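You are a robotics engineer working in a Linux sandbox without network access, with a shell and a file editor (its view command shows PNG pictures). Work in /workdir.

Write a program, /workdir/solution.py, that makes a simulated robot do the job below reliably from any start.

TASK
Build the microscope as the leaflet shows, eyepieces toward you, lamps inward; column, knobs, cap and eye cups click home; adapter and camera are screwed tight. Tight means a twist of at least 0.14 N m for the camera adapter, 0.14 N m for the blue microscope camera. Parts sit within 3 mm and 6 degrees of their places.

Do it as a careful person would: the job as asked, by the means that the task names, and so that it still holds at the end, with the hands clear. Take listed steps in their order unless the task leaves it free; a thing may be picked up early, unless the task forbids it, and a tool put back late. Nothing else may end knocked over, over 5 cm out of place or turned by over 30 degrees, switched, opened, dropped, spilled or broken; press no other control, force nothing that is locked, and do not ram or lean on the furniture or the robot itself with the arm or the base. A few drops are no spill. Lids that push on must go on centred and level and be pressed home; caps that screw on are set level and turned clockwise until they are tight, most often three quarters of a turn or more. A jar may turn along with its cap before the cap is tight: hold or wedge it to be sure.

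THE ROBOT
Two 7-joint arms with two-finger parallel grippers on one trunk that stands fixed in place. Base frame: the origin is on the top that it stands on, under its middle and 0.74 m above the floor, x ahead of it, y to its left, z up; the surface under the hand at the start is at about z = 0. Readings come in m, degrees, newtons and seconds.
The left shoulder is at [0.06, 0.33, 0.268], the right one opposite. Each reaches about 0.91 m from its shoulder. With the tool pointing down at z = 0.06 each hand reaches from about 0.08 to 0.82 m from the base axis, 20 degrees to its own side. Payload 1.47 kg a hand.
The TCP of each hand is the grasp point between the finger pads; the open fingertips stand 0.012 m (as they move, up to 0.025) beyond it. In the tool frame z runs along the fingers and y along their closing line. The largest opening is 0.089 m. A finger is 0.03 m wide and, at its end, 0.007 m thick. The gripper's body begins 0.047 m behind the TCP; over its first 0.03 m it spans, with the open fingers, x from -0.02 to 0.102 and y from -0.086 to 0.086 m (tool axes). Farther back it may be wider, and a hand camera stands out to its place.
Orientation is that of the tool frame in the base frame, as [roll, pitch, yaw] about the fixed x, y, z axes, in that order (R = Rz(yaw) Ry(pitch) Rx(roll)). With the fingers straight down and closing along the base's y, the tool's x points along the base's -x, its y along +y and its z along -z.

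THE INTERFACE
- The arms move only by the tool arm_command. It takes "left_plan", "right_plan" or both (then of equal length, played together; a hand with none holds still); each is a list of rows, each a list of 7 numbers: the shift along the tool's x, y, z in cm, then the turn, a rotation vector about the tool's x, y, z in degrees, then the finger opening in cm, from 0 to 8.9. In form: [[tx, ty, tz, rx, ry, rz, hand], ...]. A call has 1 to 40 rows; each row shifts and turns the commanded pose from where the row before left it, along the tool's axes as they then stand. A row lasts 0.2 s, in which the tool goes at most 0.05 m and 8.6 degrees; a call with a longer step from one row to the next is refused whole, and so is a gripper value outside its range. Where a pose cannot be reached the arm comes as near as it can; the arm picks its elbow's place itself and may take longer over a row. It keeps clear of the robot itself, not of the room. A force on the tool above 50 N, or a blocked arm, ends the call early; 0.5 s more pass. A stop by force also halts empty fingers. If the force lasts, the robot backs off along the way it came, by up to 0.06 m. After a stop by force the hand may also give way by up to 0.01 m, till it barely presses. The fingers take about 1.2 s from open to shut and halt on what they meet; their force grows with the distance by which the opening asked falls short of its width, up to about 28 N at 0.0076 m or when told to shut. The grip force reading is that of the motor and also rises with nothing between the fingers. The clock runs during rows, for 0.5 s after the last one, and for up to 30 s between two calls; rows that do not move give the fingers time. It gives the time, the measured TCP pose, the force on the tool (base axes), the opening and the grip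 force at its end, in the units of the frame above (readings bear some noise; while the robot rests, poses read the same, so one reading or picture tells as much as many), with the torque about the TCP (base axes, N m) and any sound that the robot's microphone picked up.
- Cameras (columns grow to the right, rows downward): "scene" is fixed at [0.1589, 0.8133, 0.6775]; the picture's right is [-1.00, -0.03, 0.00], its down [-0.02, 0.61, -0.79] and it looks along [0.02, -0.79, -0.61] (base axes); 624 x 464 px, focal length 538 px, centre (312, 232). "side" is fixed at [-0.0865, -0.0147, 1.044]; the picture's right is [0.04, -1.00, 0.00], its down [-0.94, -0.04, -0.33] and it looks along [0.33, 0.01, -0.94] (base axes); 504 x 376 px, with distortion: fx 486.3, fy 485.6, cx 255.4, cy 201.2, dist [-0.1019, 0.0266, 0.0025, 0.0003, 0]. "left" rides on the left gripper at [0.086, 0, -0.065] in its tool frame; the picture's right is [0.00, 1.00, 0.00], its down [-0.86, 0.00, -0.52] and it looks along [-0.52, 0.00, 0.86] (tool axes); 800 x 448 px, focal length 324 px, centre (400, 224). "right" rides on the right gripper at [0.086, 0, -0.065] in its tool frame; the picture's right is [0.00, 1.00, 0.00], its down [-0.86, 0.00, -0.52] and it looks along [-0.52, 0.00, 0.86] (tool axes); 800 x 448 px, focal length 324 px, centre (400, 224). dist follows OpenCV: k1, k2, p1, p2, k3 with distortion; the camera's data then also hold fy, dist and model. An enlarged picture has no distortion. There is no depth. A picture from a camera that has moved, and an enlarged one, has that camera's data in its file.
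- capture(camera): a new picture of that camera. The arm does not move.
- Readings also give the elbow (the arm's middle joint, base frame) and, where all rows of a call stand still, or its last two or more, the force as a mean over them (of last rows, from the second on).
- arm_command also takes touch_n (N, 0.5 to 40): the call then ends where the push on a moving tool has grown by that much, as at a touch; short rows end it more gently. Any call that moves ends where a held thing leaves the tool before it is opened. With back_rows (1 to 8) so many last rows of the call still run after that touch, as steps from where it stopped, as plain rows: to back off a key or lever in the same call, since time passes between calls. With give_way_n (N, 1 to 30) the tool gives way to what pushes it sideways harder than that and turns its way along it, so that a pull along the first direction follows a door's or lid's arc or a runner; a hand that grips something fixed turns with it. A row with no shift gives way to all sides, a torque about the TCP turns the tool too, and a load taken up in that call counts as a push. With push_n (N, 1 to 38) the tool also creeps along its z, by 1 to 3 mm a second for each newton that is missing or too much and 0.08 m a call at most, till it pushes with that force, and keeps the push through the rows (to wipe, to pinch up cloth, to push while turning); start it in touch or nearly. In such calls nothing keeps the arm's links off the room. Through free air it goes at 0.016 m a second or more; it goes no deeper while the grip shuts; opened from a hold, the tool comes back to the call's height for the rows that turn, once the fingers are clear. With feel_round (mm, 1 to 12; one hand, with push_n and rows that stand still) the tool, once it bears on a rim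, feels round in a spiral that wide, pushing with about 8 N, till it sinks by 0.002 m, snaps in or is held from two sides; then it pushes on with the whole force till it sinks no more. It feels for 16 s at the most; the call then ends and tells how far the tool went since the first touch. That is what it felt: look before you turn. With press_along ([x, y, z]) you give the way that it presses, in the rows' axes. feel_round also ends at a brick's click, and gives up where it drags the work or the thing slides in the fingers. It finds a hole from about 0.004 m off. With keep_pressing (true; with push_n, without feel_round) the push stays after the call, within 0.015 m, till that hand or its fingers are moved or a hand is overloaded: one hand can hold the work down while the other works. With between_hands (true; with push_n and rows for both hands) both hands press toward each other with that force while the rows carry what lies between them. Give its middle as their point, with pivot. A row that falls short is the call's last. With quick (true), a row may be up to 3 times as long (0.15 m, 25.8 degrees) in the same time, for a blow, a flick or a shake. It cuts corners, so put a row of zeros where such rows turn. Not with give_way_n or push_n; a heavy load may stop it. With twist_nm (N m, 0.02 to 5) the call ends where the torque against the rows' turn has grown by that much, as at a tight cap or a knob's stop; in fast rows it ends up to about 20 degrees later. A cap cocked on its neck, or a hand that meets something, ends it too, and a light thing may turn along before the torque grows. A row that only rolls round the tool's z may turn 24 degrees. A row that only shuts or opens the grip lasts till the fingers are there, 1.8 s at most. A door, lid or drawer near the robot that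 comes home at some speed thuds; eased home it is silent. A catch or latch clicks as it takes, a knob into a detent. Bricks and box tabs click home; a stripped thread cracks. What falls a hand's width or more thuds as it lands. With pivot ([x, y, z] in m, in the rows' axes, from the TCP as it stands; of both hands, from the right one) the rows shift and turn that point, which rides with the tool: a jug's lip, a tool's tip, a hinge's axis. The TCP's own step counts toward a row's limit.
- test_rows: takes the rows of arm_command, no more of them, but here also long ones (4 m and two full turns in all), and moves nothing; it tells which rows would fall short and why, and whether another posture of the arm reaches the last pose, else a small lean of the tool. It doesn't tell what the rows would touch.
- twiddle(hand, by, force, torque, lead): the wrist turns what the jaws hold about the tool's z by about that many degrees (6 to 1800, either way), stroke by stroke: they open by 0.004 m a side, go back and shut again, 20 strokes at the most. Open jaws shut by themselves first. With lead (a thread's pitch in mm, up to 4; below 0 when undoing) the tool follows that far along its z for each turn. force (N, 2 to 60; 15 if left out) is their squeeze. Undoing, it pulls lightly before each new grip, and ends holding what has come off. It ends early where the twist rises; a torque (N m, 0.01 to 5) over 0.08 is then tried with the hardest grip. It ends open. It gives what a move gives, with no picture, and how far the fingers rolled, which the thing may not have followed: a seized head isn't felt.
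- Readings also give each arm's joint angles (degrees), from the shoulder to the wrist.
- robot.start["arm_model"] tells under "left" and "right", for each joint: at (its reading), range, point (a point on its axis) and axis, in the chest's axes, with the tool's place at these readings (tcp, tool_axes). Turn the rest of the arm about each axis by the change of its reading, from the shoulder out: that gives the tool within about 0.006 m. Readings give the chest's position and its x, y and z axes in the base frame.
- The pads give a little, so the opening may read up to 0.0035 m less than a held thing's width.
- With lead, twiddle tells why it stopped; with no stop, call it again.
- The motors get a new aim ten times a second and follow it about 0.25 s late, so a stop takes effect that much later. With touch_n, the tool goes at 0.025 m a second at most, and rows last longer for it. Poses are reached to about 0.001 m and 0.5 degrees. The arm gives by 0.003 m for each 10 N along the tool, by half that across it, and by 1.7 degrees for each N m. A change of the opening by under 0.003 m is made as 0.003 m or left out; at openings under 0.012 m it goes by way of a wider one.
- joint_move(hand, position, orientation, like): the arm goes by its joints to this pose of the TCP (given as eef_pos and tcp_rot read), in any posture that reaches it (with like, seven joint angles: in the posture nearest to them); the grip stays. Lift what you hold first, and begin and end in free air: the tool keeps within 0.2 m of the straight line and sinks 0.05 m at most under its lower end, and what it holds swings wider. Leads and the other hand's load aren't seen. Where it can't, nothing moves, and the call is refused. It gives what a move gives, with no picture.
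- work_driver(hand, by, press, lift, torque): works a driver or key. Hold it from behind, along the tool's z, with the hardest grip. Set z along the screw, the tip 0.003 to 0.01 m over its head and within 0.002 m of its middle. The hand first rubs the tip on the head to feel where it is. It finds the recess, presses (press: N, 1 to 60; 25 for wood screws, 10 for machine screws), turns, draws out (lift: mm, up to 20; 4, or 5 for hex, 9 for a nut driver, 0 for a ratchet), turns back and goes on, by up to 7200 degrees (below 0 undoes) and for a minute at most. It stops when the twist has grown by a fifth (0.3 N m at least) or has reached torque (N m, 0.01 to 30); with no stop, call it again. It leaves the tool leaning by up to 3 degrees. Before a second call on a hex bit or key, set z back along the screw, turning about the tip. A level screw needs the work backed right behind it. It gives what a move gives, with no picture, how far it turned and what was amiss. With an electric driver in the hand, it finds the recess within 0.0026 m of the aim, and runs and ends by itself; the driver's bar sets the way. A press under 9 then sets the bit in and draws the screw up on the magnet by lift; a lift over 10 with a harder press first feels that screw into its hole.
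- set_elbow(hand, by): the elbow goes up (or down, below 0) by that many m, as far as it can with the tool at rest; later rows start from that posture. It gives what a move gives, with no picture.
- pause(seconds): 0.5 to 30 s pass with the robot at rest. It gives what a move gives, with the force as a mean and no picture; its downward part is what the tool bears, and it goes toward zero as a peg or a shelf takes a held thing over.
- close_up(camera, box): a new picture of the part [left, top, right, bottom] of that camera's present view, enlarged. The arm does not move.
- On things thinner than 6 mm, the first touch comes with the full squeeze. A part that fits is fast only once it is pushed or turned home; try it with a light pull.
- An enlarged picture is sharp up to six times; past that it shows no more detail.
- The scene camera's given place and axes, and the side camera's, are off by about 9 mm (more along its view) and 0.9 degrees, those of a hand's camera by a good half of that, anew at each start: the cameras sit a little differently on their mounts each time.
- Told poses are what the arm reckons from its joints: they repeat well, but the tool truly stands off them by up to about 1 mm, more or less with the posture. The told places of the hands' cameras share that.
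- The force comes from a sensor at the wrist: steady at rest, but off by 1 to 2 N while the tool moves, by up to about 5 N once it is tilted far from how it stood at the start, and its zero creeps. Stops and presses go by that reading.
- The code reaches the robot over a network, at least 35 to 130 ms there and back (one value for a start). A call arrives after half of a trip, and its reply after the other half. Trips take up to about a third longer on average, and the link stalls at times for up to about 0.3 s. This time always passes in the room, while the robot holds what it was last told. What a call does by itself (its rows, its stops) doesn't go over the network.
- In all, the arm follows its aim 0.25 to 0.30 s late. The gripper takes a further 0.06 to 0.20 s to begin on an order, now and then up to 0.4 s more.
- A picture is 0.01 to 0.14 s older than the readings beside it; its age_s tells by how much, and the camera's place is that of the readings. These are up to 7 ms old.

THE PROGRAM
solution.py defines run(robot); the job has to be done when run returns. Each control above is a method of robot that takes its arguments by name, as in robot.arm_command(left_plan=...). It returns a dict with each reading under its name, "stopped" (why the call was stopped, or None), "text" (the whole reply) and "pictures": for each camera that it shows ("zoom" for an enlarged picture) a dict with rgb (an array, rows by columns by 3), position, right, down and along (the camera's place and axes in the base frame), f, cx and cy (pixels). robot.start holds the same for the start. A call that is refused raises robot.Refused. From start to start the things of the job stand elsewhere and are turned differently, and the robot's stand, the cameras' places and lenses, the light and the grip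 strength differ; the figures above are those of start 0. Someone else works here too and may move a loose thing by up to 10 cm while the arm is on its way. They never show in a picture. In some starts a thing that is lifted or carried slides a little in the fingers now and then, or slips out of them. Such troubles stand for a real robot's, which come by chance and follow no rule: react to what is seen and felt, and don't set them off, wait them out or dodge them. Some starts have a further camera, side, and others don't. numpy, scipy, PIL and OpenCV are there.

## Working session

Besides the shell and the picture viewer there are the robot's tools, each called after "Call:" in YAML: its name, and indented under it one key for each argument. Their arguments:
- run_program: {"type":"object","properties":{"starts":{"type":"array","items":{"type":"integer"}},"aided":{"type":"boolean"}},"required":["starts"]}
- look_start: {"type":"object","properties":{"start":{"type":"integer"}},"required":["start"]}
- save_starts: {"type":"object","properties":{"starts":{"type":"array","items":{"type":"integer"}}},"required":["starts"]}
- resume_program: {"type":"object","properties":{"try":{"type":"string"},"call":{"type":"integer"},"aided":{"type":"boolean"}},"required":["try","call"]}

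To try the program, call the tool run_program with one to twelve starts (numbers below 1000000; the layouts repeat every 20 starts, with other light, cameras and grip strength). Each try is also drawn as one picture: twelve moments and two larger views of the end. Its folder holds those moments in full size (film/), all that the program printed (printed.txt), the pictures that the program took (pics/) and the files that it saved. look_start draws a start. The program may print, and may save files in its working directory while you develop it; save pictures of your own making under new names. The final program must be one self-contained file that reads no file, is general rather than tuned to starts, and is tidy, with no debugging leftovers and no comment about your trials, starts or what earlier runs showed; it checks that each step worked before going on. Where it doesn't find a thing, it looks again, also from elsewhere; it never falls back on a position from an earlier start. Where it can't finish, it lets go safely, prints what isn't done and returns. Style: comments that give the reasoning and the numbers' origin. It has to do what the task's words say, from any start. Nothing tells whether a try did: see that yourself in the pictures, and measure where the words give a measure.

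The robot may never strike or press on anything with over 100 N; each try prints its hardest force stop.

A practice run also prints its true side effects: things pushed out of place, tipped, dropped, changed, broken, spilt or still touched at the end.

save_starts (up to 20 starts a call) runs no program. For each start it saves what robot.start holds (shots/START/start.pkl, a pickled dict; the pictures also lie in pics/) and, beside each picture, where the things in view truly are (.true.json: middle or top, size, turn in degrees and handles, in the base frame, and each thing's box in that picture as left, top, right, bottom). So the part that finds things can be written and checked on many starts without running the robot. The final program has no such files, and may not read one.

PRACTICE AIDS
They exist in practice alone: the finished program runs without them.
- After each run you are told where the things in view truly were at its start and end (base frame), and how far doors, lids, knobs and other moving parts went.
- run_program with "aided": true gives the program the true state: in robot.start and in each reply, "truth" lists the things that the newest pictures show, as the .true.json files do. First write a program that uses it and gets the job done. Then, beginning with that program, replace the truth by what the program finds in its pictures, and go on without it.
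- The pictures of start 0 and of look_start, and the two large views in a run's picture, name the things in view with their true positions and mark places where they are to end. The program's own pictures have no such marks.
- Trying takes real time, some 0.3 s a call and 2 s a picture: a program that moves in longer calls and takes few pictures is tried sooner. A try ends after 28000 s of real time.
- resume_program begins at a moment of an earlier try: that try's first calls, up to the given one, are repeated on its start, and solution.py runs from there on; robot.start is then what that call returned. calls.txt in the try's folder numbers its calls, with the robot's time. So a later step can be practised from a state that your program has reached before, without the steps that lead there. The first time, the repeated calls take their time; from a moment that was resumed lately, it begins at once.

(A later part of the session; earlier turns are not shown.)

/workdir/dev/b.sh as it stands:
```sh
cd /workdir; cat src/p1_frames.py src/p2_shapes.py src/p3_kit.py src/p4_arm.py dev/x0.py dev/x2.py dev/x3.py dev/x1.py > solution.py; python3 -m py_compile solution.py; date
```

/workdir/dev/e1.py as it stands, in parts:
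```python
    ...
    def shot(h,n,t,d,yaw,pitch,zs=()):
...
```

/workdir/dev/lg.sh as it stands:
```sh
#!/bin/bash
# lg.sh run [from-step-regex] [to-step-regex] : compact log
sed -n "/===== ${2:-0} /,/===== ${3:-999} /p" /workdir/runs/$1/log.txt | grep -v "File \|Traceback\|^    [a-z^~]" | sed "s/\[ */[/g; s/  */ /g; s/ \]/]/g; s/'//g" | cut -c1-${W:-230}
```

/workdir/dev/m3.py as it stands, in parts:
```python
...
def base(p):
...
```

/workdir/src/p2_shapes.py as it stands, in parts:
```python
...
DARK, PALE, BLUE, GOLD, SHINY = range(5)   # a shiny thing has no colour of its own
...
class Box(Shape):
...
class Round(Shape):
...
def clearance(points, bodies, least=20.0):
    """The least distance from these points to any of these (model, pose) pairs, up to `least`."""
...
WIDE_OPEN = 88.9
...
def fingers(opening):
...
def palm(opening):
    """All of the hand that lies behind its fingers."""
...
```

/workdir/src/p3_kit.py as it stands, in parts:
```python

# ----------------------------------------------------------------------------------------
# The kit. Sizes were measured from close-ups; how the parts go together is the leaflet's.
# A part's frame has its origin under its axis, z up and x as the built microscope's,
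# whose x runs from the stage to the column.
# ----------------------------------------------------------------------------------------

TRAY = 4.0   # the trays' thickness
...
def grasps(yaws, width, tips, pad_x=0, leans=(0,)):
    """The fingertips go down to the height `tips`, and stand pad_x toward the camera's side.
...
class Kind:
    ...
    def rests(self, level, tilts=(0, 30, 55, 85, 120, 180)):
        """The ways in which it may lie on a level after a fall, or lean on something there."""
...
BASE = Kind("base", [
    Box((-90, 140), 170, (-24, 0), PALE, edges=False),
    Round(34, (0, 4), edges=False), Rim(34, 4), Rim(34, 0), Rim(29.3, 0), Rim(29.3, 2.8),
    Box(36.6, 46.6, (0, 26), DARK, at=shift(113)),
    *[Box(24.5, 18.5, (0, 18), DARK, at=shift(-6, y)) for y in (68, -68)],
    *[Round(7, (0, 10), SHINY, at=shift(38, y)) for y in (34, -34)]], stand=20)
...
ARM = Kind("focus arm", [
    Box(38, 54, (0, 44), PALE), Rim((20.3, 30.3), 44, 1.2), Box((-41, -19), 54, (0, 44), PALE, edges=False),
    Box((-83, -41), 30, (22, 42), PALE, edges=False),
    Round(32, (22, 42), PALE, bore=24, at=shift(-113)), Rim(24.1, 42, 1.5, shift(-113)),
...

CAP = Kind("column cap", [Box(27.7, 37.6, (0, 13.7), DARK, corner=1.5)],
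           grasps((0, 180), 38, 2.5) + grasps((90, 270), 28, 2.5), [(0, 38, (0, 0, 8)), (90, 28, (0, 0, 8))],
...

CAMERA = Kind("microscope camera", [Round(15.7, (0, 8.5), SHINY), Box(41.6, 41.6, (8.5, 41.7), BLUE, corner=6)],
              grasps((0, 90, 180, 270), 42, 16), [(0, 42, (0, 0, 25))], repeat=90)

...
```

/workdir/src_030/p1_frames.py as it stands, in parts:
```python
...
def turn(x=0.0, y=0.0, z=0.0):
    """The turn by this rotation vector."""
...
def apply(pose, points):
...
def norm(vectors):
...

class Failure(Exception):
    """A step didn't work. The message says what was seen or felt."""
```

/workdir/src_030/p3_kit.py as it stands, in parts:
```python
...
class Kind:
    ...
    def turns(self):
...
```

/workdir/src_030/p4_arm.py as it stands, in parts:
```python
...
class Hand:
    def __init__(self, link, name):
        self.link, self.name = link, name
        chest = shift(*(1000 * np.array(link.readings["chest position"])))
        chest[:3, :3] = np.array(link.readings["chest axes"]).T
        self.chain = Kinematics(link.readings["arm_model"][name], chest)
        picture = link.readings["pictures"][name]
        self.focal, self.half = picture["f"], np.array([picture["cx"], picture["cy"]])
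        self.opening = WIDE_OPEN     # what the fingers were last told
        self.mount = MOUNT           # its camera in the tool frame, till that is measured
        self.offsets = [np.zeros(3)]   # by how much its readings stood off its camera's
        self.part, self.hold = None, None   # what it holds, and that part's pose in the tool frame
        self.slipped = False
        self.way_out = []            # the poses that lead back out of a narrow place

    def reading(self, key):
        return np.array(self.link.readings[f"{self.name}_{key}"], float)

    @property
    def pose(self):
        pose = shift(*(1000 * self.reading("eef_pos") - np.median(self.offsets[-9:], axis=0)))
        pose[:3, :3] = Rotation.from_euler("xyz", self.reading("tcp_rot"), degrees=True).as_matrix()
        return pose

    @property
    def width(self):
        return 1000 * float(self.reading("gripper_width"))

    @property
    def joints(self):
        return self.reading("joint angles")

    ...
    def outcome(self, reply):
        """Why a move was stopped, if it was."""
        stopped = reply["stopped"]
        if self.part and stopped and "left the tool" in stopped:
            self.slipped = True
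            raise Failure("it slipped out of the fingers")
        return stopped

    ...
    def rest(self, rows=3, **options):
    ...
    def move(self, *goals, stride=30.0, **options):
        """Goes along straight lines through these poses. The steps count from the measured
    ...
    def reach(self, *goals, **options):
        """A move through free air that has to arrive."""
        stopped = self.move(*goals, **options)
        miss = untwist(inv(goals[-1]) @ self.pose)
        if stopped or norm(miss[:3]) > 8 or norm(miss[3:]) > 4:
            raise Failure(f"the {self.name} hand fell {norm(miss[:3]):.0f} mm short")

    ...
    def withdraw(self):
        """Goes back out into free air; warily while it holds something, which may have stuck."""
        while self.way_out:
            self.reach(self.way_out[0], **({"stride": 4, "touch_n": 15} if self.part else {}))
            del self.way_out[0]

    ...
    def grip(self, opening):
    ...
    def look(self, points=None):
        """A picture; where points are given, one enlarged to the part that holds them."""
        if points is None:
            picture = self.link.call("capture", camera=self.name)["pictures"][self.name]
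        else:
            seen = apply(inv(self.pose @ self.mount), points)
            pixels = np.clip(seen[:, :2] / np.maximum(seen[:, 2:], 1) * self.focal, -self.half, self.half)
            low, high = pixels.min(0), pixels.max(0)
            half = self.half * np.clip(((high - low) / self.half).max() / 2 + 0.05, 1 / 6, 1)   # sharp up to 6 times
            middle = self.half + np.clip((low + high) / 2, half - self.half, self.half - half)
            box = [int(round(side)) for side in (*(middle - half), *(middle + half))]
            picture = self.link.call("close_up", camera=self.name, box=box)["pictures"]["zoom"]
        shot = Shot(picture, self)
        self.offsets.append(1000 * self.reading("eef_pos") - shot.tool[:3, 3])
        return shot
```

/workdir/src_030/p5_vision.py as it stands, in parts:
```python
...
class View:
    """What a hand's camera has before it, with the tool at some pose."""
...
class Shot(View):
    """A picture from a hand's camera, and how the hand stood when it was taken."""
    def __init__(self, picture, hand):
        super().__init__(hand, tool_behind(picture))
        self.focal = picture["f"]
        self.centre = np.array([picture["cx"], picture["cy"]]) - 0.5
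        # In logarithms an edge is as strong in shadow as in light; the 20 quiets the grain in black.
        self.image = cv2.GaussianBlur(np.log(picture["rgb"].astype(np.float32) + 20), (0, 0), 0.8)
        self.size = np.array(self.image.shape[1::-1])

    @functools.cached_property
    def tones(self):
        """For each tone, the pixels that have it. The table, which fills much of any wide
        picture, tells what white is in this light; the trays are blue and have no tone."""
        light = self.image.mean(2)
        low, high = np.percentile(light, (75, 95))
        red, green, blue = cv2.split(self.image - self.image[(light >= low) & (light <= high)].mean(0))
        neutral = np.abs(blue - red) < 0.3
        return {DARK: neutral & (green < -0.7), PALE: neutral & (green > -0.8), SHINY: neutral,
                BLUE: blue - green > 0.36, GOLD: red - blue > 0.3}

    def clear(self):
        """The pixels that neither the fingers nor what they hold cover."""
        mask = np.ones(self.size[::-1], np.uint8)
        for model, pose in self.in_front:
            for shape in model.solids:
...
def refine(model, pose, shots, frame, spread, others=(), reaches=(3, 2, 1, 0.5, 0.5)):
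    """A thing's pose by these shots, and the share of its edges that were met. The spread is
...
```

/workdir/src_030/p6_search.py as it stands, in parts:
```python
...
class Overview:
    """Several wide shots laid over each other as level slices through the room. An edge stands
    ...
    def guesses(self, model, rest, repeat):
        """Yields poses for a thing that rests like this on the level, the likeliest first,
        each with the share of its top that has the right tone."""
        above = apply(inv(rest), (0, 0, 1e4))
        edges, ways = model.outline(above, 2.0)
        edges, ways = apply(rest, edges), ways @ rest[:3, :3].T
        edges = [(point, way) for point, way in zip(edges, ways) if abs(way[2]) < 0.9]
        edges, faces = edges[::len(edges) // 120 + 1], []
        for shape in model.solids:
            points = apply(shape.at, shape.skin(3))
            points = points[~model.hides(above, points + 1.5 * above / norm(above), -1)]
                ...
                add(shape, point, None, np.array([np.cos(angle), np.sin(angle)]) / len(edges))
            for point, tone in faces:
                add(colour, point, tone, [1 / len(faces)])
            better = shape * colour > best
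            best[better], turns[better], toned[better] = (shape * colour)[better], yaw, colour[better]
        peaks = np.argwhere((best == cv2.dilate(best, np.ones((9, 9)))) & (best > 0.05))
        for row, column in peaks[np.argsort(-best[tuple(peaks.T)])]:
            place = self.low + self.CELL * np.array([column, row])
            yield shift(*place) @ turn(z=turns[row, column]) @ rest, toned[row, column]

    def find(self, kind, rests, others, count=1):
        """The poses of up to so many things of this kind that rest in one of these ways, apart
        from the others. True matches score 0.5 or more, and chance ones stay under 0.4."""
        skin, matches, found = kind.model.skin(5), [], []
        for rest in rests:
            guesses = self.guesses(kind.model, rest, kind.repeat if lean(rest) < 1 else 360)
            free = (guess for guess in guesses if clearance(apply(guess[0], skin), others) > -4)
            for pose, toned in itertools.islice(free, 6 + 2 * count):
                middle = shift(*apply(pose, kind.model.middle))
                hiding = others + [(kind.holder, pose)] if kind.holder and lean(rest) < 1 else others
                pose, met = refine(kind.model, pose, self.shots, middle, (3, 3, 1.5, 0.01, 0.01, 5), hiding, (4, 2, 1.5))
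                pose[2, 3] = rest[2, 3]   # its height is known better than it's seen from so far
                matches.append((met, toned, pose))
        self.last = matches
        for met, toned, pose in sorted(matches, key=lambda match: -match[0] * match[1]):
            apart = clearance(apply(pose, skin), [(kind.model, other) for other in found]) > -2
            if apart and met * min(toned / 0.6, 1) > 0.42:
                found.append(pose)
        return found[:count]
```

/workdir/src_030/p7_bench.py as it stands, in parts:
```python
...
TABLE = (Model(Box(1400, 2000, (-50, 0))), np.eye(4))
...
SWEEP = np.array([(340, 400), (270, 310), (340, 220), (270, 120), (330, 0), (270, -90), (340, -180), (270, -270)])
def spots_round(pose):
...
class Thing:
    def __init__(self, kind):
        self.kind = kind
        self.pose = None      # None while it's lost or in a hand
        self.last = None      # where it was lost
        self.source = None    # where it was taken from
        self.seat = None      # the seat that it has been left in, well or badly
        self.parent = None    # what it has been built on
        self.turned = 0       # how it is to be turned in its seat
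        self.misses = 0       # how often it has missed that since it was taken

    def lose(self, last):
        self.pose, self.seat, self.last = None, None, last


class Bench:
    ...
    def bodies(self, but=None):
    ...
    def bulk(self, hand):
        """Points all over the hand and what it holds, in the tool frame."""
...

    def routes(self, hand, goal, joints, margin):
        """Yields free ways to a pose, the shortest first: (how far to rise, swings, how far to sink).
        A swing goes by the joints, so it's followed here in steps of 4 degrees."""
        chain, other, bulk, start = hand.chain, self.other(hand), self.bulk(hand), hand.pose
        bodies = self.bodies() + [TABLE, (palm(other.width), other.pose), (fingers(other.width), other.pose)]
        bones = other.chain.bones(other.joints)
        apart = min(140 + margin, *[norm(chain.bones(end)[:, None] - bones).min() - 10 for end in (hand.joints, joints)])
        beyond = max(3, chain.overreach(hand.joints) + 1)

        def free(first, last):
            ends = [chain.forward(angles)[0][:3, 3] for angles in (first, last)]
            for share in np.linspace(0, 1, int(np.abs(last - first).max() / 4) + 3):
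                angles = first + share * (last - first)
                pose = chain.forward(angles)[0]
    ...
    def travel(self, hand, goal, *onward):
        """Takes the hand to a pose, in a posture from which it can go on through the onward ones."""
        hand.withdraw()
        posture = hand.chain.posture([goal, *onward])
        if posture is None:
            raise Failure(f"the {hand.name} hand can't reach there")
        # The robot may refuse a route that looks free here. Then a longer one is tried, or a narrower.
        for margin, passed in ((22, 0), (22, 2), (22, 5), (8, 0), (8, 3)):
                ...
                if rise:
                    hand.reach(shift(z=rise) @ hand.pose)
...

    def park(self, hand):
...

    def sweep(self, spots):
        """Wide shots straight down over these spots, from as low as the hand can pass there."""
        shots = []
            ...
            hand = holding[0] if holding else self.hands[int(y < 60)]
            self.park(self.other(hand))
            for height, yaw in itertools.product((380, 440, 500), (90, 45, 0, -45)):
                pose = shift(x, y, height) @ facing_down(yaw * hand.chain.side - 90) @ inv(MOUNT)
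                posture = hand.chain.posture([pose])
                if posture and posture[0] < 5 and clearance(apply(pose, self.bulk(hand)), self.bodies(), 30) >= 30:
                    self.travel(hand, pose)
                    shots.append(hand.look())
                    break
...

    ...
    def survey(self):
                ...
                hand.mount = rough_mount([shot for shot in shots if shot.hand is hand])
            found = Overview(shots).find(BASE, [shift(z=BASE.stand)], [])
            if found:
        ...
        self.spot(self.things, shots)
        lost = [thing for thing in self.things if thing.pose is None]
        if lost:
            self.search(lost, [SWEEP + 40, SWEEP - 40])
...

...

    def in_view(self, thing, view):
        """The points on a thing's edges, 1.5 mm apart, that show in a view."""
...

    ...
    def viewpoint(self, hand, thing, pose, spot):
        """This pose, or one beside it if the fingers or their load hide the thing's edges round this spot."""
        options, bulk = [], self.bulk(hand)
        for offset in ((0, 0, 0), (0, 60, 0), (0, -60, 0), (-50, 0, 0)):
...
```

```bash
cd /workdir; W=220 bash dev/lg.sh 030_start3 17 18 | head -34; echo ------; W=220 bash dev/lg.sh 030_start7 17 99 | grep -v swing | head -120
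```

```text
607 ===== 17 left eye cup real 2670
607 CHOSE right lean 24 w 36 yaw 0 turn 330 10.6s
608 l swing t1232 p [227.1 339. 390.] y-77 F [0.1 -0.4 -0.6] M [0.07, 0.0, 0.02] w41.6 q [27 -58 0 134 -19 109 -56] 
609 l swing t1235 p [300.3 620.7 389.8] y50 F [0.4 -1.2 0.5] M [0.18, 0.05, 0.01] w41.6 q [-49 -18 -1 109 0 89 0] 
610 l 4 t1236 p [300.3 619.4 350.] y50 F [0.2 -0.7 0.1] M [0.09, 0.01, 0.01] w41.6 
611 r 1 t1237 p [430.4 -359.8 400.4] y-0 F [0.6 -0.6 0.] M [0.1, 0.09, 0.01] w50.0 
612 r swing t1239 p [269.6 -279.3 104.3] y-0 F [0.2 -0.6 0.2] M [0.1, -0.01, -0.05] w50.0 q [-9 -19 19 156 10 66 2] 
613 SEE eye cup [613] True met [0.89] moved [-1. 0.8 0.4 -0. -0. -0.] at [259.2 -278.6 4.4 -0. -0. 0.]
614 r 16 {touch_n: 6} t1244 p [268. -278.2 34.8] y0 F [0.3 -0.5 -0.2] M [0.08, 0.02, -0.04] w50.0 
615 SEE eye cup [615] True met [0.97] moved [-0.2 -0.1 0.1 -0. -0. 0.] at [259. -278.8 4.5 -0. -0. 0.]
615 SEE eye cup [613, 615] True met [0.93] moved [0.4 0.1 0.1 -0. -0. 0.] at [259.4 -278.7 4.6 -0. -0. 0.]
616 r 1 t1245 p [268.2 -278.4 35.] y0 F [0.2 -0.6 0.7] M [0.08, 0.01, -0.03] w33.6 
617 r 4 {touch_n: 25} t1247 p [268. -278.6 42.3] y0 F [0.2 -0.5 1.7] M [0.13, 0.03, -0.08] w34.9 [stopped in row 4 (right hand): the held thing left the tool; the commanded pose is now the measured one]
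617 PRINT The left eye cup: it slipped out of the fingers.
618 r 5 t1249 p [269.7 -279.2 104.6] y0 F [0.6 -0.6 -0.1] M [0.09, 0.06, -0.05] w33.6 
619 r swing t1252 p [308.4 -259.9 280.] y-90 F [0.2 -0.5 -0.3] M [0.06, 0.03, 0.0] w33.6 q [13 -34 20 139 -16 88 121] 
621 r swing t1254 p [230.6 -238.4 279.8] y-90 F [0.4 -0.9 0.4] M [0.18, 0.06, -0.01] w33.6 q [-3 -56 40 144 3 95 109] 
623 r swing t1256 p [370. -202.7 321.1] y-87 F [0.3 -0.7 -0.4] M [0.1, 0.04, -0.01] w33.6 q [12 -19 21 121 -15 91 120] 
624 r swing t1258 p [308.2 -167.8 279.7] y-90 F [0.5 -0.8 0.2] M [0.14, 0.06, -0.02] w33.6 q [47 -17 3 127 -19 95 142] 
625 FIND eye cup [] [(0.23, 0.43), (0.19, 0.46), (0.22, 0.33)]
626 r swing t1263 p [430.5 -359.6 480.4] y0 F [0.4 -0.7 -0.3] M [0.11, 0.05, 0.01] w33.6 q [-3 -13 -1 89 0 105 -4] 
627 r 5 t1265 p [429.7 -361.2 400.] y0 F [0.3 -0.8 0.3] M [0.13, 0.04, 0.01] w33.6 
628 l swing t1268 p [340.9 360.3 279.3] y90 F [0. -0.4 -1.1] M [0.12, -0.01, 0.01] w41.6 q [20 -35 -1 143 -30 84 115] 
630 l swing t1270 p [270.5 270.2 279.2] y90 F [-0.2 -0.6 -1.1] M [0.15, -0.04, 0.0] w41.6 q [39 -38 3 143 -22 96 132] 
632 l swing t1272 p [339.9 181.1 279.3] y90 F [0.1 -0.8 -1.] M [0.16, 0.0, 0.01] w41.6 q [45 -15 0 125 -22 93 138] 
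634 l swing t1274 p [269.9 80.7 379.9] y90 F [-0.4 -0.6 -1.5] M [0.16, -0.06, -0.02] w41.6 q [60 -7 2 100 -15 114 149] 
635 l 4 t1276 p [270.9 79. 339.] y90 F [-0.3 -0.5 -1.1] M [0.12, -0.04, 0.0] w41.6 
637 l swing t1280 p [299.9 620.5 349.3] y50 F [0.4 -0.3 0.3] M [0.04, 0.06, 0.01] w41.6 q [-49 -20 -1 117 0 83 0] 
638 r swing t1283 p [301.8 -27.6 280.7] y45 F [0.7 -0.5 -0.3] M [0.09, 0.08, 0.07] w33.6 q [7 -52 40 152 46 47 -27] 
640 r swing t1288 p [270.9 -49.8 280.9] y-90 F [0.5 -0.6 0.2] M [0.11, 0.05, -0.02] w33.6 q [56 -2 7 111 -14 100 154] [LIKE [63. -2. 0. 111. -14. 99. 154.]]
642 r swing t1289 p [340.7 -139.9 280.1] y-90 F [0.4 -0.3 -0.2] M [0.05, 0.05, -0.02] w33.6 q [49 -9 0 119 -20 94 142] 
644 r swing t1292 p [269.8 -229.5 279.8] y-90 F [0.1 -0.7 0.] M [0.11, 0.01, 0.0] w33.6 q [-5 -45 40 140 -1 91 112] 
645 FIND eye cup [] [(0.4, 0.46), (0.43, 0.26), (0.2, 0.42)]
646 r swing t1298 p [431. -360.2 400.1] y-0 F [0.5 -0.5 -0.1] M [0.09, 0.07, 0.01] w33.6 q [-4 -19 0 108 0 91 -4] 
------
726 ===== 17 left eye cup real 3090
726 CHOSE right lean 24 w 36 yaw 0 turn 330 10.6s
727 r 1 t1495 p [228.8 -29.2 205.7] y-61 F [-0.6 0.8 1.1] M [-0.18, 0.0, -0.09] w49.9 [stops so far: 1, the hardest at 50 N]
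729 SEE eye cup [729] True met [0.92] moved [-0.9 1. 0.7 -0. -0. -0.] at [267.5 -276.3 4.7 -0. -0. 0.]
730 r 16 {touch_n: 6} t1502 p [276.5 -276.8 35.] y0 F [0.4 0.5 0.5] M [-0.12, 0.02, 0.01] w49.9 [stops so far: 1, the hardest at 50 N]
731 SEE eye cup [731] True met [0.99] moved [-0.2 0.1 0.2 0. -0. 0.] at [267.2 -276.1 4.9 0. -0. 0.]
731 SEE eye cup [729, 731] True met [0.95] moved [0.6 -0.1 0.2 -0. -0. 0.] at [267.8 -276.2 5.1 0. -0. 0.]
732 r 1 t1504 p [276.4 -276.8 34.6] y0 F [0.2 -0.2 2.4] M [-0.22, 0.0, 0.03] w34.3 [stops so far: 1, the hardest at 50 N, stopped in row 1 (right hand): the held thing left the tool; the commanded pose is now the measure
733 r 4 {touch_n: 25} t1506 p [276.5 -276.8 42.7] y0 F [0.6 0.5 0.2] M [-0.12, 0.06, 0.0] w33.6 [stops so far: 1, the hardest at 50 N]
734 r 5 t1508 p [276.2 -276.2 121.9] y0 F [0.2 0.8 0.2] M [-0.17, 0.0, 0.02] w33.6 [stops so far: 1, the hardest at 50 N]
736 r 5 t1513 p [116.5 117.1 332.5] y-28 F [0. 0.4 0.] M [-0.1, 0.0, -0.02] w33.6 [stops so far: 1, the hardest at 50 N]
737 SEE eyepiece [737] True met [0.93] moved [1.1 0.2 -0.8 -0.2 -0.3 -0.1] at [215. 121.8 194.7 0.1 -38.4 -0.3]
738 r 3 t1515 p [119.7 117.3 327.9] y-28 F [-0.4 0.5 0.6] M [-0.12, -0.03, -0.04] w33.6 [stops so far: 1, the hardest at 50 N]
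739 r 17 {touch_n: 6} t1519 p [161. 117.2 274.9] y-28 F [-0.2 0.2 0.2] M [-0.08, -0.03, -0.02] w33.6 [stops so far: 1, the hardest at 50 N]
740 SEE eyepiece [737, 740] True met [0.91] moved [-0. 0. -0.1 -0.2 -0.2 -0.1] at [215.2 121.7 194.8 -0.1 -38.6 -0.3]
740 HOLD 740 [0.6, 0.61, 0.74, 0.41, 0.43, 0.56, 0.55, 0.49, 0.44, 0.62, 0.73, 0.51, 0.44] moved [-0.8 1.1 0.9 0. -0. 0.]
741 r 5 {touch_n: 5} t1521 p [166.3 118.2 271.5] y-28 F [-0.2 0.2 0.] M [-0.07, -0.04, -0.03] w36.0 [stops so far: 1, the hardest at 50 N]
742 HOLD 742 [0.93] moved [0.1 -0.9 -0.3 0.1 0. 0.]
743 r 4 {touch_n: 4} t1523 p [167.8 117.7 269.2] y-28 F [0.1 0.5 -0.1] M [-0.11, 0.01, -0.03] w36.0 [stops so far: 1, the hardest at 50 N]
744 r 4 {touch_n: 4} t1524 p [167.8 117.6 268.2] y-28 F [0.2 0.9 0.3] M [-0.18, 0.03, -0.04] w36.0 [stops so far: 1, the hardest at 50 N]
745 r 4 {touch_n: 4} t1526 p [169.1 117.3 266.1] y-28 F [0.2 0.6 0.1] M [-0.14, 0.03, -0.03] w36.0 [stops so far: 1, the hardest at 50 N]
746 r 4 {touch_n: 4} t1527 p [170.3 116.6 265.4] y-28 F [0.1 0.5 0.2] M [-0.12, 0.0, -0.03] w36.0 [stops so far: 1, the hardest at 50 N]
747 r 4 {touch_n: 4} t1528 p [172.3 117.3 262.9] y-28 F [0.1 0.3 0.2] M [-0.1, 0.02, -0.02] w36.0 [stops so far: 1, the hardest at 50 N]
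747 CREEP [0.8 0.9 0.6] -> [0.2 0. 0.1] -0.8 p [172.3 117.3 262.9] F [0.1 0.3 0.2]
747 in off [0.2 0.1 8.2]
748 r 17 {touch_n: 3} t1530 p [175.7 117.3 258.9] y-28 F [-0.7 0. 0.4] M [-0.09, -0.01, -0.01] w36.0 [stops so far: 1, the hardest at 50 N, TOUCH]
748 out off [0.3 0. 3.]
749 r 1 t1532 p [174.6 117. 259.1] y-28 F [-0.2 0.4 0.4] M [-0.11, -0.01, -0.03] w51.1 [stops so far: 1, the hardest at 50 N]
750 r 5 t1533 p [131.2 118.1 313.9] y-28 F [0. 0.2 0.1] M [-0.08, 0.0, -0.02] w51.6 [stops so far: 1, the hardest at 50 N]
751 SEE eyepiece [751] True met [] moved [-0. -0. -0. -0. 0. -0.] at [215.2 121.7 194.8 -0.1 -38.6 -0.3]
751 SEE eye cup [751] True met [0.88] moved [-1.4 0.5 -2. -0.3 -0. 0.] at [188. 122.4 228. -0.4 -38.5 -0.4]
751 FIT None [-1.1 0.5 1. -0.3 0.1 0.] head -0.2 1.1
751 CHOSE left lean 0 w 27 yaw 114 turn 0 1.7s
753 r 5 t1540 p [429.4 -359.9 400.] y0 F [0.4 0.9 0.1] M [-0.19, 0.04, -0.01] w51.1 [stops so far: 1, the hardest at 50 N]
754 l 1 t1542 p [299.8 620.5 349.3] y50 F [-0.4 0.2 -0.1] M [-0.04, -0.07, 0.01] w26.9 [stops so far: 1, the hardest at 50 N]
757 SEE eye cup [757] True met [0.69, 0.32, 0.46, 0.72, 0.33] moved [0.8 1.4 -1.6 0.1 0.3 2.] at [188.7 123.7 226.4 0.3 -38.2 1.5]
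758 l 15 {touch_n: 6} t1552 p [156.5 123.3 266.5] y116 F [-3.8 1.8 0.2] M [-0.19, -0.46, -0.16] w26.9 [stops so far: 1, the hardest at 50 N]
759 l 17 {touch_n: 3} t1554 p [162. 123.1 259.9] y116 F [-4.8 1.5 0.9] M [-0.17, -0.48, -0.14] w26.9 [stops so far: 1, the hardest at 50 N, TOUCH]
760 l 17 {touch_n: 17} t1558 p [163.5 122.8 258.6] y115 F [-5.2 1.3 1.4] M [-0.15, -0.49, -0.12] w25.9 [heard: snap, stops so far: 1, the hardest at 50 N, TOUCH]
761 l 22 {touch_n: 24} t1561 p [163.6 122.4 258.3] y116 F [-5.5 1.7 1.] M [-0.14, -0.46, -0.12] w25.9 [stops so far: 1, the hardest at 50 N, TOUCH]
762 l 5 t1562 p [118.4 123.9 313.1] y114 F [-3.8 1.6 0.] M [-0.18, -0.45, -0.13] w25.9 [stops so far: 1, the hardest at 50 N]
762 CHOSE left lean 0 w 0 yaw 59 turn 0 0.8s
763 l 1 t1564 p [118.4 123.9 313.] y114 F [-3.8 1.5 -0.2] M [-0.15, -0.46, -0.13] w0.0 [stops so far: 1, the hardest at 50 N]
765 l 4 t1572 p [372.1 88. 301.7] y59 F [-0.2 0.1 0.2] M [-0.03, -0.04, 0.01] w0.0 [stops so far: 1, the hardest at 50 N]
766 SEE column cap [766] True met [0.84, 0.29, 0.95] moved [-1.9 -1. -1.2 0.4 -0.5 -0.8] at [367. 90. 193.9 2. 1.6 -1.3]
767 l 15 {touch_n: 6} t1575 p [367.3 88.1 240.2] y58 F [-0.3 0.4 -0.1] M [-0.07, -0.06, 0.01] w0.0 [stops so far: 1, the hardest at 50 N]
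768 l 17 {touch_n: 3} t1579 p [368. 88.7 232.1] y59 F [0. 0.3 1.] M [-0.04, -0.01, 0.01] w0.0 [stops so far: 1, the hardest at 50 N, TOUCH]
769 l 25 {touch_n: 28} t1583 p [369.3 88.6 232.] y59 F [0.9 0.5 1.4] M [-0.02, 0.01, 0.03] w0.0 [heard: snap, stops so far: 1, the hardest at 50 N, TOUCH]
770 l 5 t1584 p [370.9 88. 301.2] y59 F [-0.2 0.2 0.1] M [-0.05, -0.05, 0.0] w0.0 [stops so far: 1, the hardest at 50 N]
771 SEE microscope head [771] True met [0.37, 0.67, 0.34, 0.18, 0.14, 0.17, 0.54, 0.14, 0.16, 0.19, 0.1] moved [4.2 0.2 -0.4 -0.1 0.7 -1.4] at [260.1 91.4 121.1 0.5 -2.1 -1.8]
771 ===== 18 right eye cup real 3287
771 CHOSE right lean 24 w 36 yaw 0 turn 0 6.4s
773 r 1 t1596 p [429.4 -359.8 400.1] y0 F [-0.1 1. 0.1] M [-0.21, -0.03, 0.0] w51.1 [stops so far: 1, the hardest at 50 N]
775 SEE eye cup [775] True met [0.91] moved [-0.9 1.2 0.4 0. -0. -0.] at [198.4 -281. 4.4 0. -0. 0.]
776 r 17 {touch_n: 6} t1603 p [207.5 -281.3 34.1] y-0 F [0.1 1.1 0.6] M [-0.2, -0.03, 0.05] w51.1 [stops so far: 1, the hardest at 50 N]
777 SEE eye cup [777] True met [0.98] moved [-0.2 -0.2 0.5 0. -0. -0.] at [198.2 -281.3 4.9 0. -0. 0.]
777 SEE eye cup [775, 777] True met [0.95] moved [0.8 0.2 0.3 -0. -0. 0.] at [199. -281.1 5.2 -0. -0. 0.]
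778 r 3 t1604 p [208.3 -280.6 35.3] y0 F [0.2 0.8 -0.1] M [-0.17, 0.03, 0.03] w51.6 [stops so far: 1, the hardest at 50 N]
779 r 1 t1606 p [208.2 -280.7 35.5] y0 F [-0.3 0.9 1.3] M [-0.17, 0.05, 0.05] w32.9 [stops so far: 1, the hardest at 50 N]
780 r 4 {touch_n: 25} t1607 p [208.4 -280.6 42.9] y0 F [0.1 0.9 0.2] M [-0.18, -0.01, 0.04] w32.9 [stops so far: 1, the hardest at 50 N]
781 r 4 t1609 p [207.8 -280.8 83.3] y0 F [0.2 0.9 0.] M [-0.18, 0.02, 0.03] w32.9 [stops so far: 1, the hardest at 50 N]
783 r 5 t1614 p [126.6 62. 336.3] y-2 F [0.1 0.6 0.] M [-0.13, -0.03, -0.01] w32.9 [stops so far: 1, the hardest at 50 N]
784 SEE eyepiece [784] True met [0.92] moved [1.1 -0.2 2.4 -0.1 -0.1 -0.] at [219.6 60.6 196.5 -0. -36.5 -2.1]
785 r 3 t1615 p [129.2 62.3 334.] y-2 F [0. 0.7 -0.2] M [-0.15, -0.03, -0.02] w32.9 [stops so far: 1, the hardest at 50 N]
786 r 16 {touch_n: 6} t1619 p [169.6 61.9 280.7] y-2 F [-0.2 0.7 0.3] M [-0.15, -0.05, -0.02] w35.3 [stops so far: 1, the hardest at 50 N]
787 SEE eyepiece [784, 787] True met [0.94] moved [-0.2 -0.1 2.5 -0.2 -0.2 -0.1] at [219.4 60.4 199.1 -0.2 -36.7 -2.2]
787 HOLD 787 [0.8, 0.82, 0.64, 0.46, 0.57, 0.61, 0.62, 0.46, 0.46, 0.82, 0.83, 0.83, 0.57] moved [-0.5 0.1 -0.2 -0. -0.4 0.]
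788 r 4 {touch_n: 5} t1621 p [174.2 61.4 277.] y-2 F [-0.1 0.3 0.1] M [-0.09, -0.02, 0.0] w35.5 [stops so far: 1, the hardest at 50 N]
789 HOLD 789 [0.93] moved [-0.2 -0. 0.3 0. 0.4 -0.]
790 r 4 {touch_n: 4} t1623 p [175.3 61. 276.2] y-2 F [-0.4 0.7 -0.2] M [-0.16, -0.08, -0.02] w35.5 [stops so far: 1, the hardest at 50 N]
791 r 4 {touch_n: 4} t1624 p [176.5 61.5 275.1] y-2 F [-0.3 0.7 -0.2] M [-0.17, -0.07, -0.03] w35.5 [stops so far: 1, the hardest at 50 N]
792 r 4 {touch_n: 4} t1625 p [176.4 61.4 272.9] y-2 F [-0.3 0.7 -0.2] M [-0.16, -0.08, -0.02] w35.5 [stops so far: 1, the hardest at 50 N]
793 r 4 {touch_n: 4} t1627 p [178.7 61.4 272.1] y-2 F [-0.2 0.4 -0.2] M [-0.12, -0.07, -0.01] w35.5 [stops so far: 1, the hardest at 50 N]
794 r 4 {touch_n: 4} t1628 p [179.8 62. 270.1] y-2 F [-0.1 0.7 0.3] M [-0.16, -0.02, -0.02] w35.5 [stops so far: 1, the hardest at 50 N]
794 CREEP [-0.2 -0. -0.2] -> [0.1 0.7 0.1] -0.5 p [179.8 62. 270.1] F [-0.1 0.7 0.3]
794 in off [0.4 0.8 8.4]
795 r 17 {touch_n: 3} t1631 p [184.5 61.2 263.7] y-2 F [-0.8 0.1 0.8] M [-0.1, -0.02, -0.01] w35.3 [stops so far: 1, the hardest at 50 N, TOUCH]
795 out off [0.3 0. 0.5]
796 r 1 t1632 p [184.5 61.2 263.6] y-2 F [0.2 0.6 0.1] M [-0.13, 0.0, -0.02] w49.9 [stops so far: 1, the hardest at 50 N]
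797 r 5 t1634 p [142. 62.1 319.8] y-2 F [-0.3 1.1 -0.1] M [-0.2, -0.07, -0.04] w49.9 [stops so far: 1, the hardest at 50 N]
798 SEE eyepiece [798] True met [1.0] moved [0.2 -0.4 -0.3 0.2 0.2 0.2] at [219.5 60.2 198.7 0. -36.5 -2.1]
798 SEE eye cup [798] True met [0.88] moved [-1.4 -0.2 0.3 -0. 0.6 0.] at [193.4 60.9 233. -0.3 -36.6 -2.2]
798 FIT None [-1. 0.2 1.1 -0.3 -0.1 0.] head -1.6 1.3
798 CHOSE left lean 0 w 27 yaw 178 turn 0 1.7s
800 r 5 t1640 p [429.4 -359.1 399.2] y0 F [-0.1 0.9 0.1] M [-0.19, -0.03, 0.0] w49.9 [stops so far: 1, the hardest at 50 N]
801 l 1 t1642 p [299.7 620.2 349.8] y50 F [-0.5 0. 0.] M [0.0, -0.11, 0.01] w26.9 [stops so far: 1, the hardest at 50 N]
804 SEE eye cup [804] True met [0.83, 0.41, 0.84, 0.65, 0.37] moved [0.8 1.4 -1.1 0. 0.5 0.2] at [194.2 62.2 232. -0.2 -36.1 -2.]
805 l 15 {touch_n: 6} t1651 p [164.5 63.3 273.6] y178 F [-4.5 1.3 0.] M [-0.13, -0.57, -0.11] w26.9 [stops so far: 1, the hardest at 50 N]
806 l 17 {touch_n: 3} t1654 p [169. 62.7 266.3] y178 F [-4.5 1.4 0.7] M [-0.14, -0.53, -0.1] w26.9 [stops so far: 1, the hardest at 50 N, TOUCH]
807 l 17 {touch_n: 17} t1657 p [171.5 59.4 265.2] y178 F [-5. 2.2 2.] M [-0.11, -0.52, -0.06] w24.0 [heard: pop, snap, stops so far: 1, the hardest at 50 N, TOUCH]
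808 l 22 {touch_n: 24} t1662 p [177.2 54.2 259.2] y178 F [-15. -1.1 17.8] M [-0.38, -0.73, -0.22] w29.3 [stops so far: 1, the hardest at 50 N]
809 l 5 t1663 p [140.8 65.2 300.] y177 F [-3.3 1.2 -0.1] M [-0.13, -0.44, -0.09] w25.7 [stops so far: 1, the hardest at 50 N, stopped in row 3 (left hand): the held thing left the tool; the commanded pose is now the meas
809 PRINT The right eye cup: the left hand fell 26 mm short.
810 l 3 t1665 p [126.5 62.5 322.2] y177 F [-3.8 1.4 0.] M [-0.14, -0.48, -0.12] w25.7 [stops so far: 1, the hardest at 50 N]
810 CHOSE left lean 0 w 27 yaw 178 turn 0 2.0s
811 l 1 t1667 p [126.6 62.6 322.1] y177 F [-3.8 1.4 0.] M [-0.14, -0.48, -0.12] w25.7 [stops so far: 1, the hardest at 50 N]
813 SEE eye cup [813] False met [0.2, 0.2, 0.18, 0.17, 0.21] moved [0. 0. 0. -0. 0. 0.] at [194.2 62.2 232. -0.2 -36.1 -2.]
814 l 14 {touch_n: 6} t1672 p [163.9 63.2 272.7] y178 F [-4.3 1.2 0.1] M [-0.14, -0.53, -0.1] w25.7 [stops so far: 1, the hardest at 50 N]
815 l 16 {touch_n: 3} t1676 p [172. 63.1 261.5] y178 F [-4.2 1.4 0.1] M [-0.16, -0.51, -0.09] w25.7 [stops so far: 1, the hardest at 50 N]
816 l 17 {touch_n: 17} t1680 p [175.2 60.1 258.5] y178 F [-5.3 1.8 2.3] M [-0.2, -0.51, -0.13] w25.7 [stops so far: 1, the hardest at 50 N, TOUCH]
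817 l 22 {touch_n: 24} t1685 p [179.9 52.9 255.2] y178 F [-18.2 -5. 18.3] M [-0.58, -0.35, -0.31] w28.1 [stops so far: 1, the hardest at 50 N]
818 l 5 t1686 p [135.9 67.5 307.6] y177 F [-3.7 1.4 -0.2] M [-0.15, -0.48, -0.14] w25.7 [stops so far: 1, the hardest at 50 N]
818 PRINT The right eye cup: the left hand fell 16 mm short.
819 l 3 t1688 p [128.6 64. 321.3] y177 F [-3.9 1.4 -0.2] M [-0.16, -0.52, -0.13] w25.7 [stops so far: 1, the hardest at 50 N]
819 CHOSE left lean 0 w 27 yaw 178 turn 0 1.6s
820 l 1 t1690 p [128.6 64. 321.3] y177 F [-3.9 1.2 0.] M [-0.15, -0.5, -0.11] w25.7 [stops so far: 1, the hardest at 50 N]
822 SEE eye cup [822] False met [0.2, 0.19, 0.17, 0.24, 0.25] moved [0. 0. 0. -0. 0. 0.] at [194.2 62.2 232. -0.2 -36.1 -2.]
823 l 14 {touch_n: 6} t1695 p [164.3 63.1 273.1] y178 F [-3.9 1.3 0.2] M [-0.14, -0.51, -0.11] w25.7 [stops so far: 1, the hardest at 50 N]
824 l 16 {touch_n: 3} t1698 p [172.6 63.1 261.2] y178 F [-4.1 1.6 0.3] M [-0.18, -0.51, -0.11] w25.7 [stops so far: 1, the hardest at 50 N]
825 l 17 {touch_n: 17} t1702 p [174.8 61.6 259.4] y178 F [-6. 1.1 2.6] M [-0.17, -0.5, -0.13] w25.7 [stops so far: 1, the hardest at 50 N, TOUCH]
826 l 22 {touch_n: 24} t1706 p [175.2 58.8 259.1] y178 F [-6.3 1.4 3.3] M [-0.08, -0.51, -0.07] w25.7 [stops so far: 1, the hardest at 50 N, TOUCH]
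827 l 5 t1707 p [129. 64.5 320.4] y178 F [-4.3 1.4 0.1] M [-0.16, -0.54, -0.11] w25.7 [stops so far: 1, the hardest at 50 N]
827 CHOSE left lean 0 w 0 yaw 59 turn 0 0.4s
828 l 1 t1709 p [129.1 64.5 320.4] y178 F [-4.1 1.7 -0.2] M [-0.2, -0.54, -0.14] w0.0 [stops so far: 1, the hardest at 50 N]
830 l 4 t1715 p [370.3 86.4 300.4] y59 F [-0.6 0. 0.4] M [0.0, -0.1, -0.01] w0.0 [stops so far: 1, the hardest at 50 N]
831 SEE column cap [831] True met [1.0] moved [0. 1.5 -0.6 -0.3 -0.8 0.4] at [367. 91.5 193.3 1.7 0.8 -0.9]
832 l 15 {touch_n: 6} t1719 p [368. 89.8 238.7] y59 F [-0.5 -0.1 0.7] M [0.01, -0.1, 0.0] w0.0 [stops so far: 1, the hardest at 50 N]
833 l 16 {touch_n: 3} t1722 p [367.7 90.3 232.3] y59 F [-1.1 0.3 1.1] M [-0.03, -0.12, 0.0] w0.0 [stops so far: 1, the hardest at 50 N, TOUCH]
834 l 25 {touch_n: 28} t1726 p [369.1 90.3 232.1] y59 F [-0.1 1.6 2.4] M [-0.02, -0.1, 0.0] w0.0 [heard: snap, stops so far: 1, the hardest at 50 N, TOUCH]
835 l 5 t1728 p [369.3 86.1 299.4] y59 F [-0.3 0.2 -0.1] M [-0.02, -0.05, 0.0] w0.0 [stops so far: 1, the hardest at 50 N]
```

```bash
cd /workdir; python3 - <<'EOF'
import re
def sub(f, a, b, n=1):
    s=open(f).read(); assert s.count(a)>=1,(f,a); assert n==0 or s.count(a)==n,(f,a,s.count(a)); open(f,'w').write(s.replace(a,b))
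p1,p3,p4,p5,p6,p7=['src/'+x for x in('p1_frames.py','p3_kit.py','p4_arm.py','p5_vision.py','p6_search.py','p7_bench.py')]
sub(p1,'''# ----------------------------------------------------------------------------------------


def shift''','''# ----------------------------------------------------------------------------------------

UP = np.array([0.0, 0.0, 1.0])


def shift''')
sub(p1,'''class Failure(Exception):
    """A step didn't work. The message says what was seen or felt."""
''','''def points_round(middle, reach):
    return np.asarray(middle, float) + reach * np.array([*np.eye(3), *-np.eye(3)])


class Failure(Exception):
    """A step didn't work. The message says what was seen or felt."""


class DeadEnd(Failure):
    """A failure that no further try would mend."""
''')
sub(p3,'''Box((-41, -19), 54, (0, 44), PALE, edges=False),
    Box((-83, -41), 30, (22, 42), PALE, edges=False),''','''Box((-42, -15), 54, (0, 44), PALE, edges=False),
    Box((-86, -38), 30.2, (21.5, 42.3), PALE, corner=3.5, soft=3.5),''')
sub(p3,'''[Round(15.7, (0, 8.5), SHINY), Box(41.6, 41.6, (8.5, 41.7), BLUE, corner=6)],''','''[
    Round(15.7, (0, 8.1), SHINY), Box(41.4, 41.4, (8.1, 41.5), BLUE, corner=4.7, soft=1.8)],''')
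sub(p3,'''              grasps((0, 90, 180, 270), 42, 16)''','''    grasps((0, 90, 180, 270), 42, 16)''')
sub(p3,'Box(27.7, 37.6, (0, 13.7), DARK, corner=1.5)','Box(27.3, 37.2, (0, 13.2), DARK)')

# arm
sub(p4,'''        self.slipped = False
        self.way_out = []            # the poses that lead back out of a narrow place
''','''        self.slipped = False         # whether that part may be gone
        self.steadying = False       # whether it has hold of the column
        self.way_out = []            # the poses that lead back out of a narrow place
        self.white = None            # the table's colour in its camera
''')
sub(p4,'raise Failure("it slipped out of the fingers")','raise Failure("it slipped in the fingers")')
sub(p4,'''        stopped = self.move(*goals, **options)
        miss''','''        stopped = self.move(*goals, **options)
        if stopped and "left the tool" in stopped:   # so it's told, too, of empty fingers that come off rubber
            stopped = self.move(goals[-1], **options)
        miss''')
sub(p4,'''        while self.way_out:
''','''        if self.steadying:
            self.grip(self.width + 20)
            self.steadying = False
        while self.way_out:
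''')
sub(p4,'''        shot = Shot(picture, self)
''','''        shot = Shot(picture, self)
        if points is None:
            self.white = shot.brightest()
        shot.white = self.white
''')
sub(p5,'''    @functools.cached_property
    def tones(self):
        """For each tone, the pixels that have it. The table, which fills much of any wide
        picture, tells what white is in this light; the trays are blue and have no tone."""
        light = self.image.mean(2)
        low, high = np.percentile(light, (75, 95))
        red, green, blue = cv2.split(self.image - self.image[(light >= low) & (light <= high)].mean(0))
''','''        self.white = None

    def brightest(self):
        """The table fills much of any wide picture, and so tells what white is in this light."""
        light = self.image.mean(2)
        low, high = np.percentile(light, (75, 95))
        return self.image[(light >= low) & (light <= high)].mean(0)

    @functools.cached_property
    def tones(self):
        """For each tone, the pixels that have it. The trays are blue and have no tone."""
        red, green, blue = cv2.split(self.image - self.white)
''')
sub(p5,'''shape[1::-1])

        self.white''','''shape[1::-1])
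        self.white''')

# search
s=open(p6).read()
i=s.index('    def find(self, kind, rests')
s=s[:i]+'''    def matches(self, kind, others, count, levels):
        """Yields (the share of edges met, that of the right tone, pose) for where a thing may stand,
        or may have fallen on one of these levels."""
        model, skin = kind.model, kind.model.skin(5)

        def likeliest(rest, number):
            guesses = self.guesses(model, rest, kind.repeat if abs(rest[2, 2]) > 0.999 else 360)
            return list(itertools.islice((g for g in guesses if clearance(apply(g[2], skin), others) > -4), number))

        def refined(pose, *more):
            return refine(model, pose, self.shots, shift(*apply(pose, model.middle)), *more)

        for _, toned, pose in likeliest(shift(z=kind.stand), 6 + 2 * count):
            hiding = others + [(kind.holder, pose)] if kind.holder else others
            pose, met = refined(pose, (3, 3, 1.5, 0.01, 0.01, 5), hiding, (4, 2, 1.5))
            pose[2, 3] = kind.stand   # its height is known better than it's seen from so far
            yield met, toned, pose
        fallen = [guess for level in levels for rest in kind.rests(level) for guess in likeliest(rest, 2)]
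        for _, toned, pose in sorted(fallen, key=lambda guess: -guess[0])[:25]:
            pose, met = refined(pose, (4, 4, 4, 12, 12, 12), others, (6, 4, 3, 2, 1.5, 1))
            if apply(pose, skin)[:, 2].min() > -3:
                yield 0.9 * met, toned, pose   # with six numbers free, a fit meets more by chance

    def find(self, kind, others, count=1, levels=()):
        """The poses of up to so many things of this kind, apart from the others.
        True matches score 0.5 or more, and chance ones stay under 0.4."""
        skin, found = kind.model.skin(5), []
        for met, toned, pose in sorted(self.matches(kind, others, count, levels), key=lambda m: -m[0] * min(m[1], 0.8)):
            apart = clearance(apply(pose, skin), [(kind.model, other) for other in found]) > -2
            if apart and met * min(toned / 0.6, 1) > 0.42:
                found.append(pose)
        return found[:count]
'''
open(p6,'w').write(s)
sub(p6,'''        """Yields poses for a thing that rests like this on the level, the likeliest first,
        each with the share of its top that has the right tone."""''','''        """Yields (score, the share of its top that has the right tone, pose) for a thing that
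        rests like this on the level, the likeliest first."""''')
sub(p6,'yield shift(*place) @ turn(z=turns[row, column]) @ rest, toned[row, column]','yield best[row, column], toned[row, column], shift(*place) @ turn(z=turns[row, column]) @ rest')

# bench
sub(p7,'''        self.source = None    # where it was taken from
''','''        self.laid = None      # where it was laid out
        self.source = None    # where it is to be put back, if it can't be fitted
''')
sub(p7,'''        self.turned = 0       # how it is to be turned in its seat
''','''        self.turned = None    # how it is to be turned in its seat
''')
sub(p7,'''    def lose(self, last):''','''    @property
    def up(self):
        """The way by which a hand comes to it and leaves it."""
        return self.pose[:3, 2] if self.seat else UP

    def lose(self, last):''')
sub(p7,'''    def routes(self, hand, goal, joints, margin):''','''    def obstacles(self, hand):
        other = self.other(hand)
        return self.bodies() + [TABLE, (palm(other.width), other.pose), (fingers(other.width), other.pose)]

    def room_at(self, hand, pose):
        return clearance(apply(pose, self.bulk(hand)), self.obstacles(hand), 40)

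    def routes(self, hand, goal, joints, margin):''')
sub(p7,'''        bodies = self.bodies() + [TABLE, (palm(other.width), other.pose), (fingers(other.width), other.pose)]
        bones = other.chain.bones(other.joints)
''','''        bodies, bones = self.obstacles(hand), other.chain.bones(other.joints)
''')
sub(p7,'''    def sweep(self, spots):
        """Wide shots straight down over these spots, from as low as the hand can pass there."""''','''    def sweep(self, spots, area=None):
        """Shots straight down over these spots, from as low as the hand can pass there.
        They are wide, or else enlarged to the points of an area."""''')
sub(p7,'''            self.park(self.other(hand))
            for height, yaw''','''            hand.withdraw()
            self.park(self.other(hand))
            if not holding and hand.opening < WIDE_OPEN:   # shut fingers hide the middle of the picture
                hand.grip(WIDE_OPEN)
            for height, yaw''')
sub(p7,'''clearance(apply(pose, self.bulk(hand)), self.bodies(), 30) >= 30:
                    self.travel(hand, pose)
                    shots.append(hand.look())''','''self.room_at(hand, pose) > 30:
                    self.travel(hand, pose)
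                    shots.append(hand.look(area))''')
sub(p7,'found = Overview(shots).find(BASE, [shift(z=BASE.stand)], [])','found = Overview(shots).find(BASE, [])')
s=open(p7).read()
i=s.index("        lost = [thing for thing in self.things if thing.pose is None]\n"); j=s.index('    def in_view(')
s=s[:i]+'''        self.search(self.things, [SWEEP + 40, SWEEP - 40])
        for thing in self.things:
            thing.laid = thing.pose
            if thing.kind.holder:
                self.fixtures.append((thing.kind.holder, thing.pose))

    def spot(self, things, shots, levels=()):
        """Looks in these shots for those of the things that are lost: standing, or fallen on these levels."""
        lost = [thing for thing in things if thing.pose is None]
        view = Overview(shots) if shots else None
        for kind, alike in itertools.groupby(lost if view else (), lambda thing: thing.kind):
            alike = list(alike)
            others = [body for body in self.bodies() if body[0] is not kind.holder]
            for thing, pose in zip(alike, view.find(kind, others, len(alike), levels)):
                thing.pose = pose

    def search(self, things, rounds, levels=()):
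        """Looks from one set of spots after the other, till none of these things is lost."""
        for spots in rounds:
            if any(thing.pose is None for thing in things):
                self.spot(things, self.sweep(spots), levels)
        lost = [thing.kind.name for thing in things if thing.pose is None]
        if lost:
            raise DeadEnd(f"not to be seen: {', '.join(lost)}")

    def look_round(self, thing, pose):
        """Looks closely at where a thing may have got to from this pose. Gives whether it's there."""
        near_base = norm(pose[:2, 3] - apply(self.base.pose, BASE.model.middle)[:2]) < 200
        shots = self.sweep(spots_round(pose), points_round((*pose[:2, 3], 0), 130))
        self.spot([thing], shots, [TRAY, BASE.stand] if near_base else [TRAY])
        return thing.pose is not None

    def find_again(self, thing):
        """Searches for a thing that isn't where it was: nearby first, and then everywhere."""
        if not self.look_round(thing, thing.last):
            self.search([thing], [SWEEP, SWEEP + 40], [TRAY, BASE.stand])
            seen, thing.pose = thing.pose, None
            if not self.look_round(thing, seen):   # a wide picture hardly tells which way up it lies
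                thing.pose = seen

'''+s[j:]
i=s.index("        options, bulk = [], self.bulk(hand)")
s=s[:i]+'''        options = []
        for offset in ((0, 0, 0), (0, 50, 0), (0, -50, 0), (-50, 0, 0), (0, 80, 0), (0, -80, 0)):
            tool = shift(*(pose[:3, :3] @ offset)[:2]) @ pose
            posture = hand.chain.posture([tool, pose])
            if not any(offset) or posture and posture[0] < 8 and self.room_at(hand, tool) > 15:
                options.append((np.sum(norm(self.in_view(thing, View(hand, tool)) - spot) < 60), tool))
        most = max(count for count, _ in options)
        return next(tool for count, tool in options if count >= 0.75 * most)
'''
open(p7,'w').write(s)
EOF
sed -n 1,30p src/p3_kit.py >/dev/null; grep -n "CAMERA = " -A3 src/p3_kit.py
```

```text
130:CAMERA = Kind("microscope camera", [
131-    Round(15.7, (0, 8.1), SHINY), Box(41.4, 41.4, (8.1, 41.5), BLUE, corner=4.7, soft=1.8)],
132-    grasps((0, 90, 180, 270), 42, 16), [(0, 42, (0, 0, 25))], repeat=90)
133-
```

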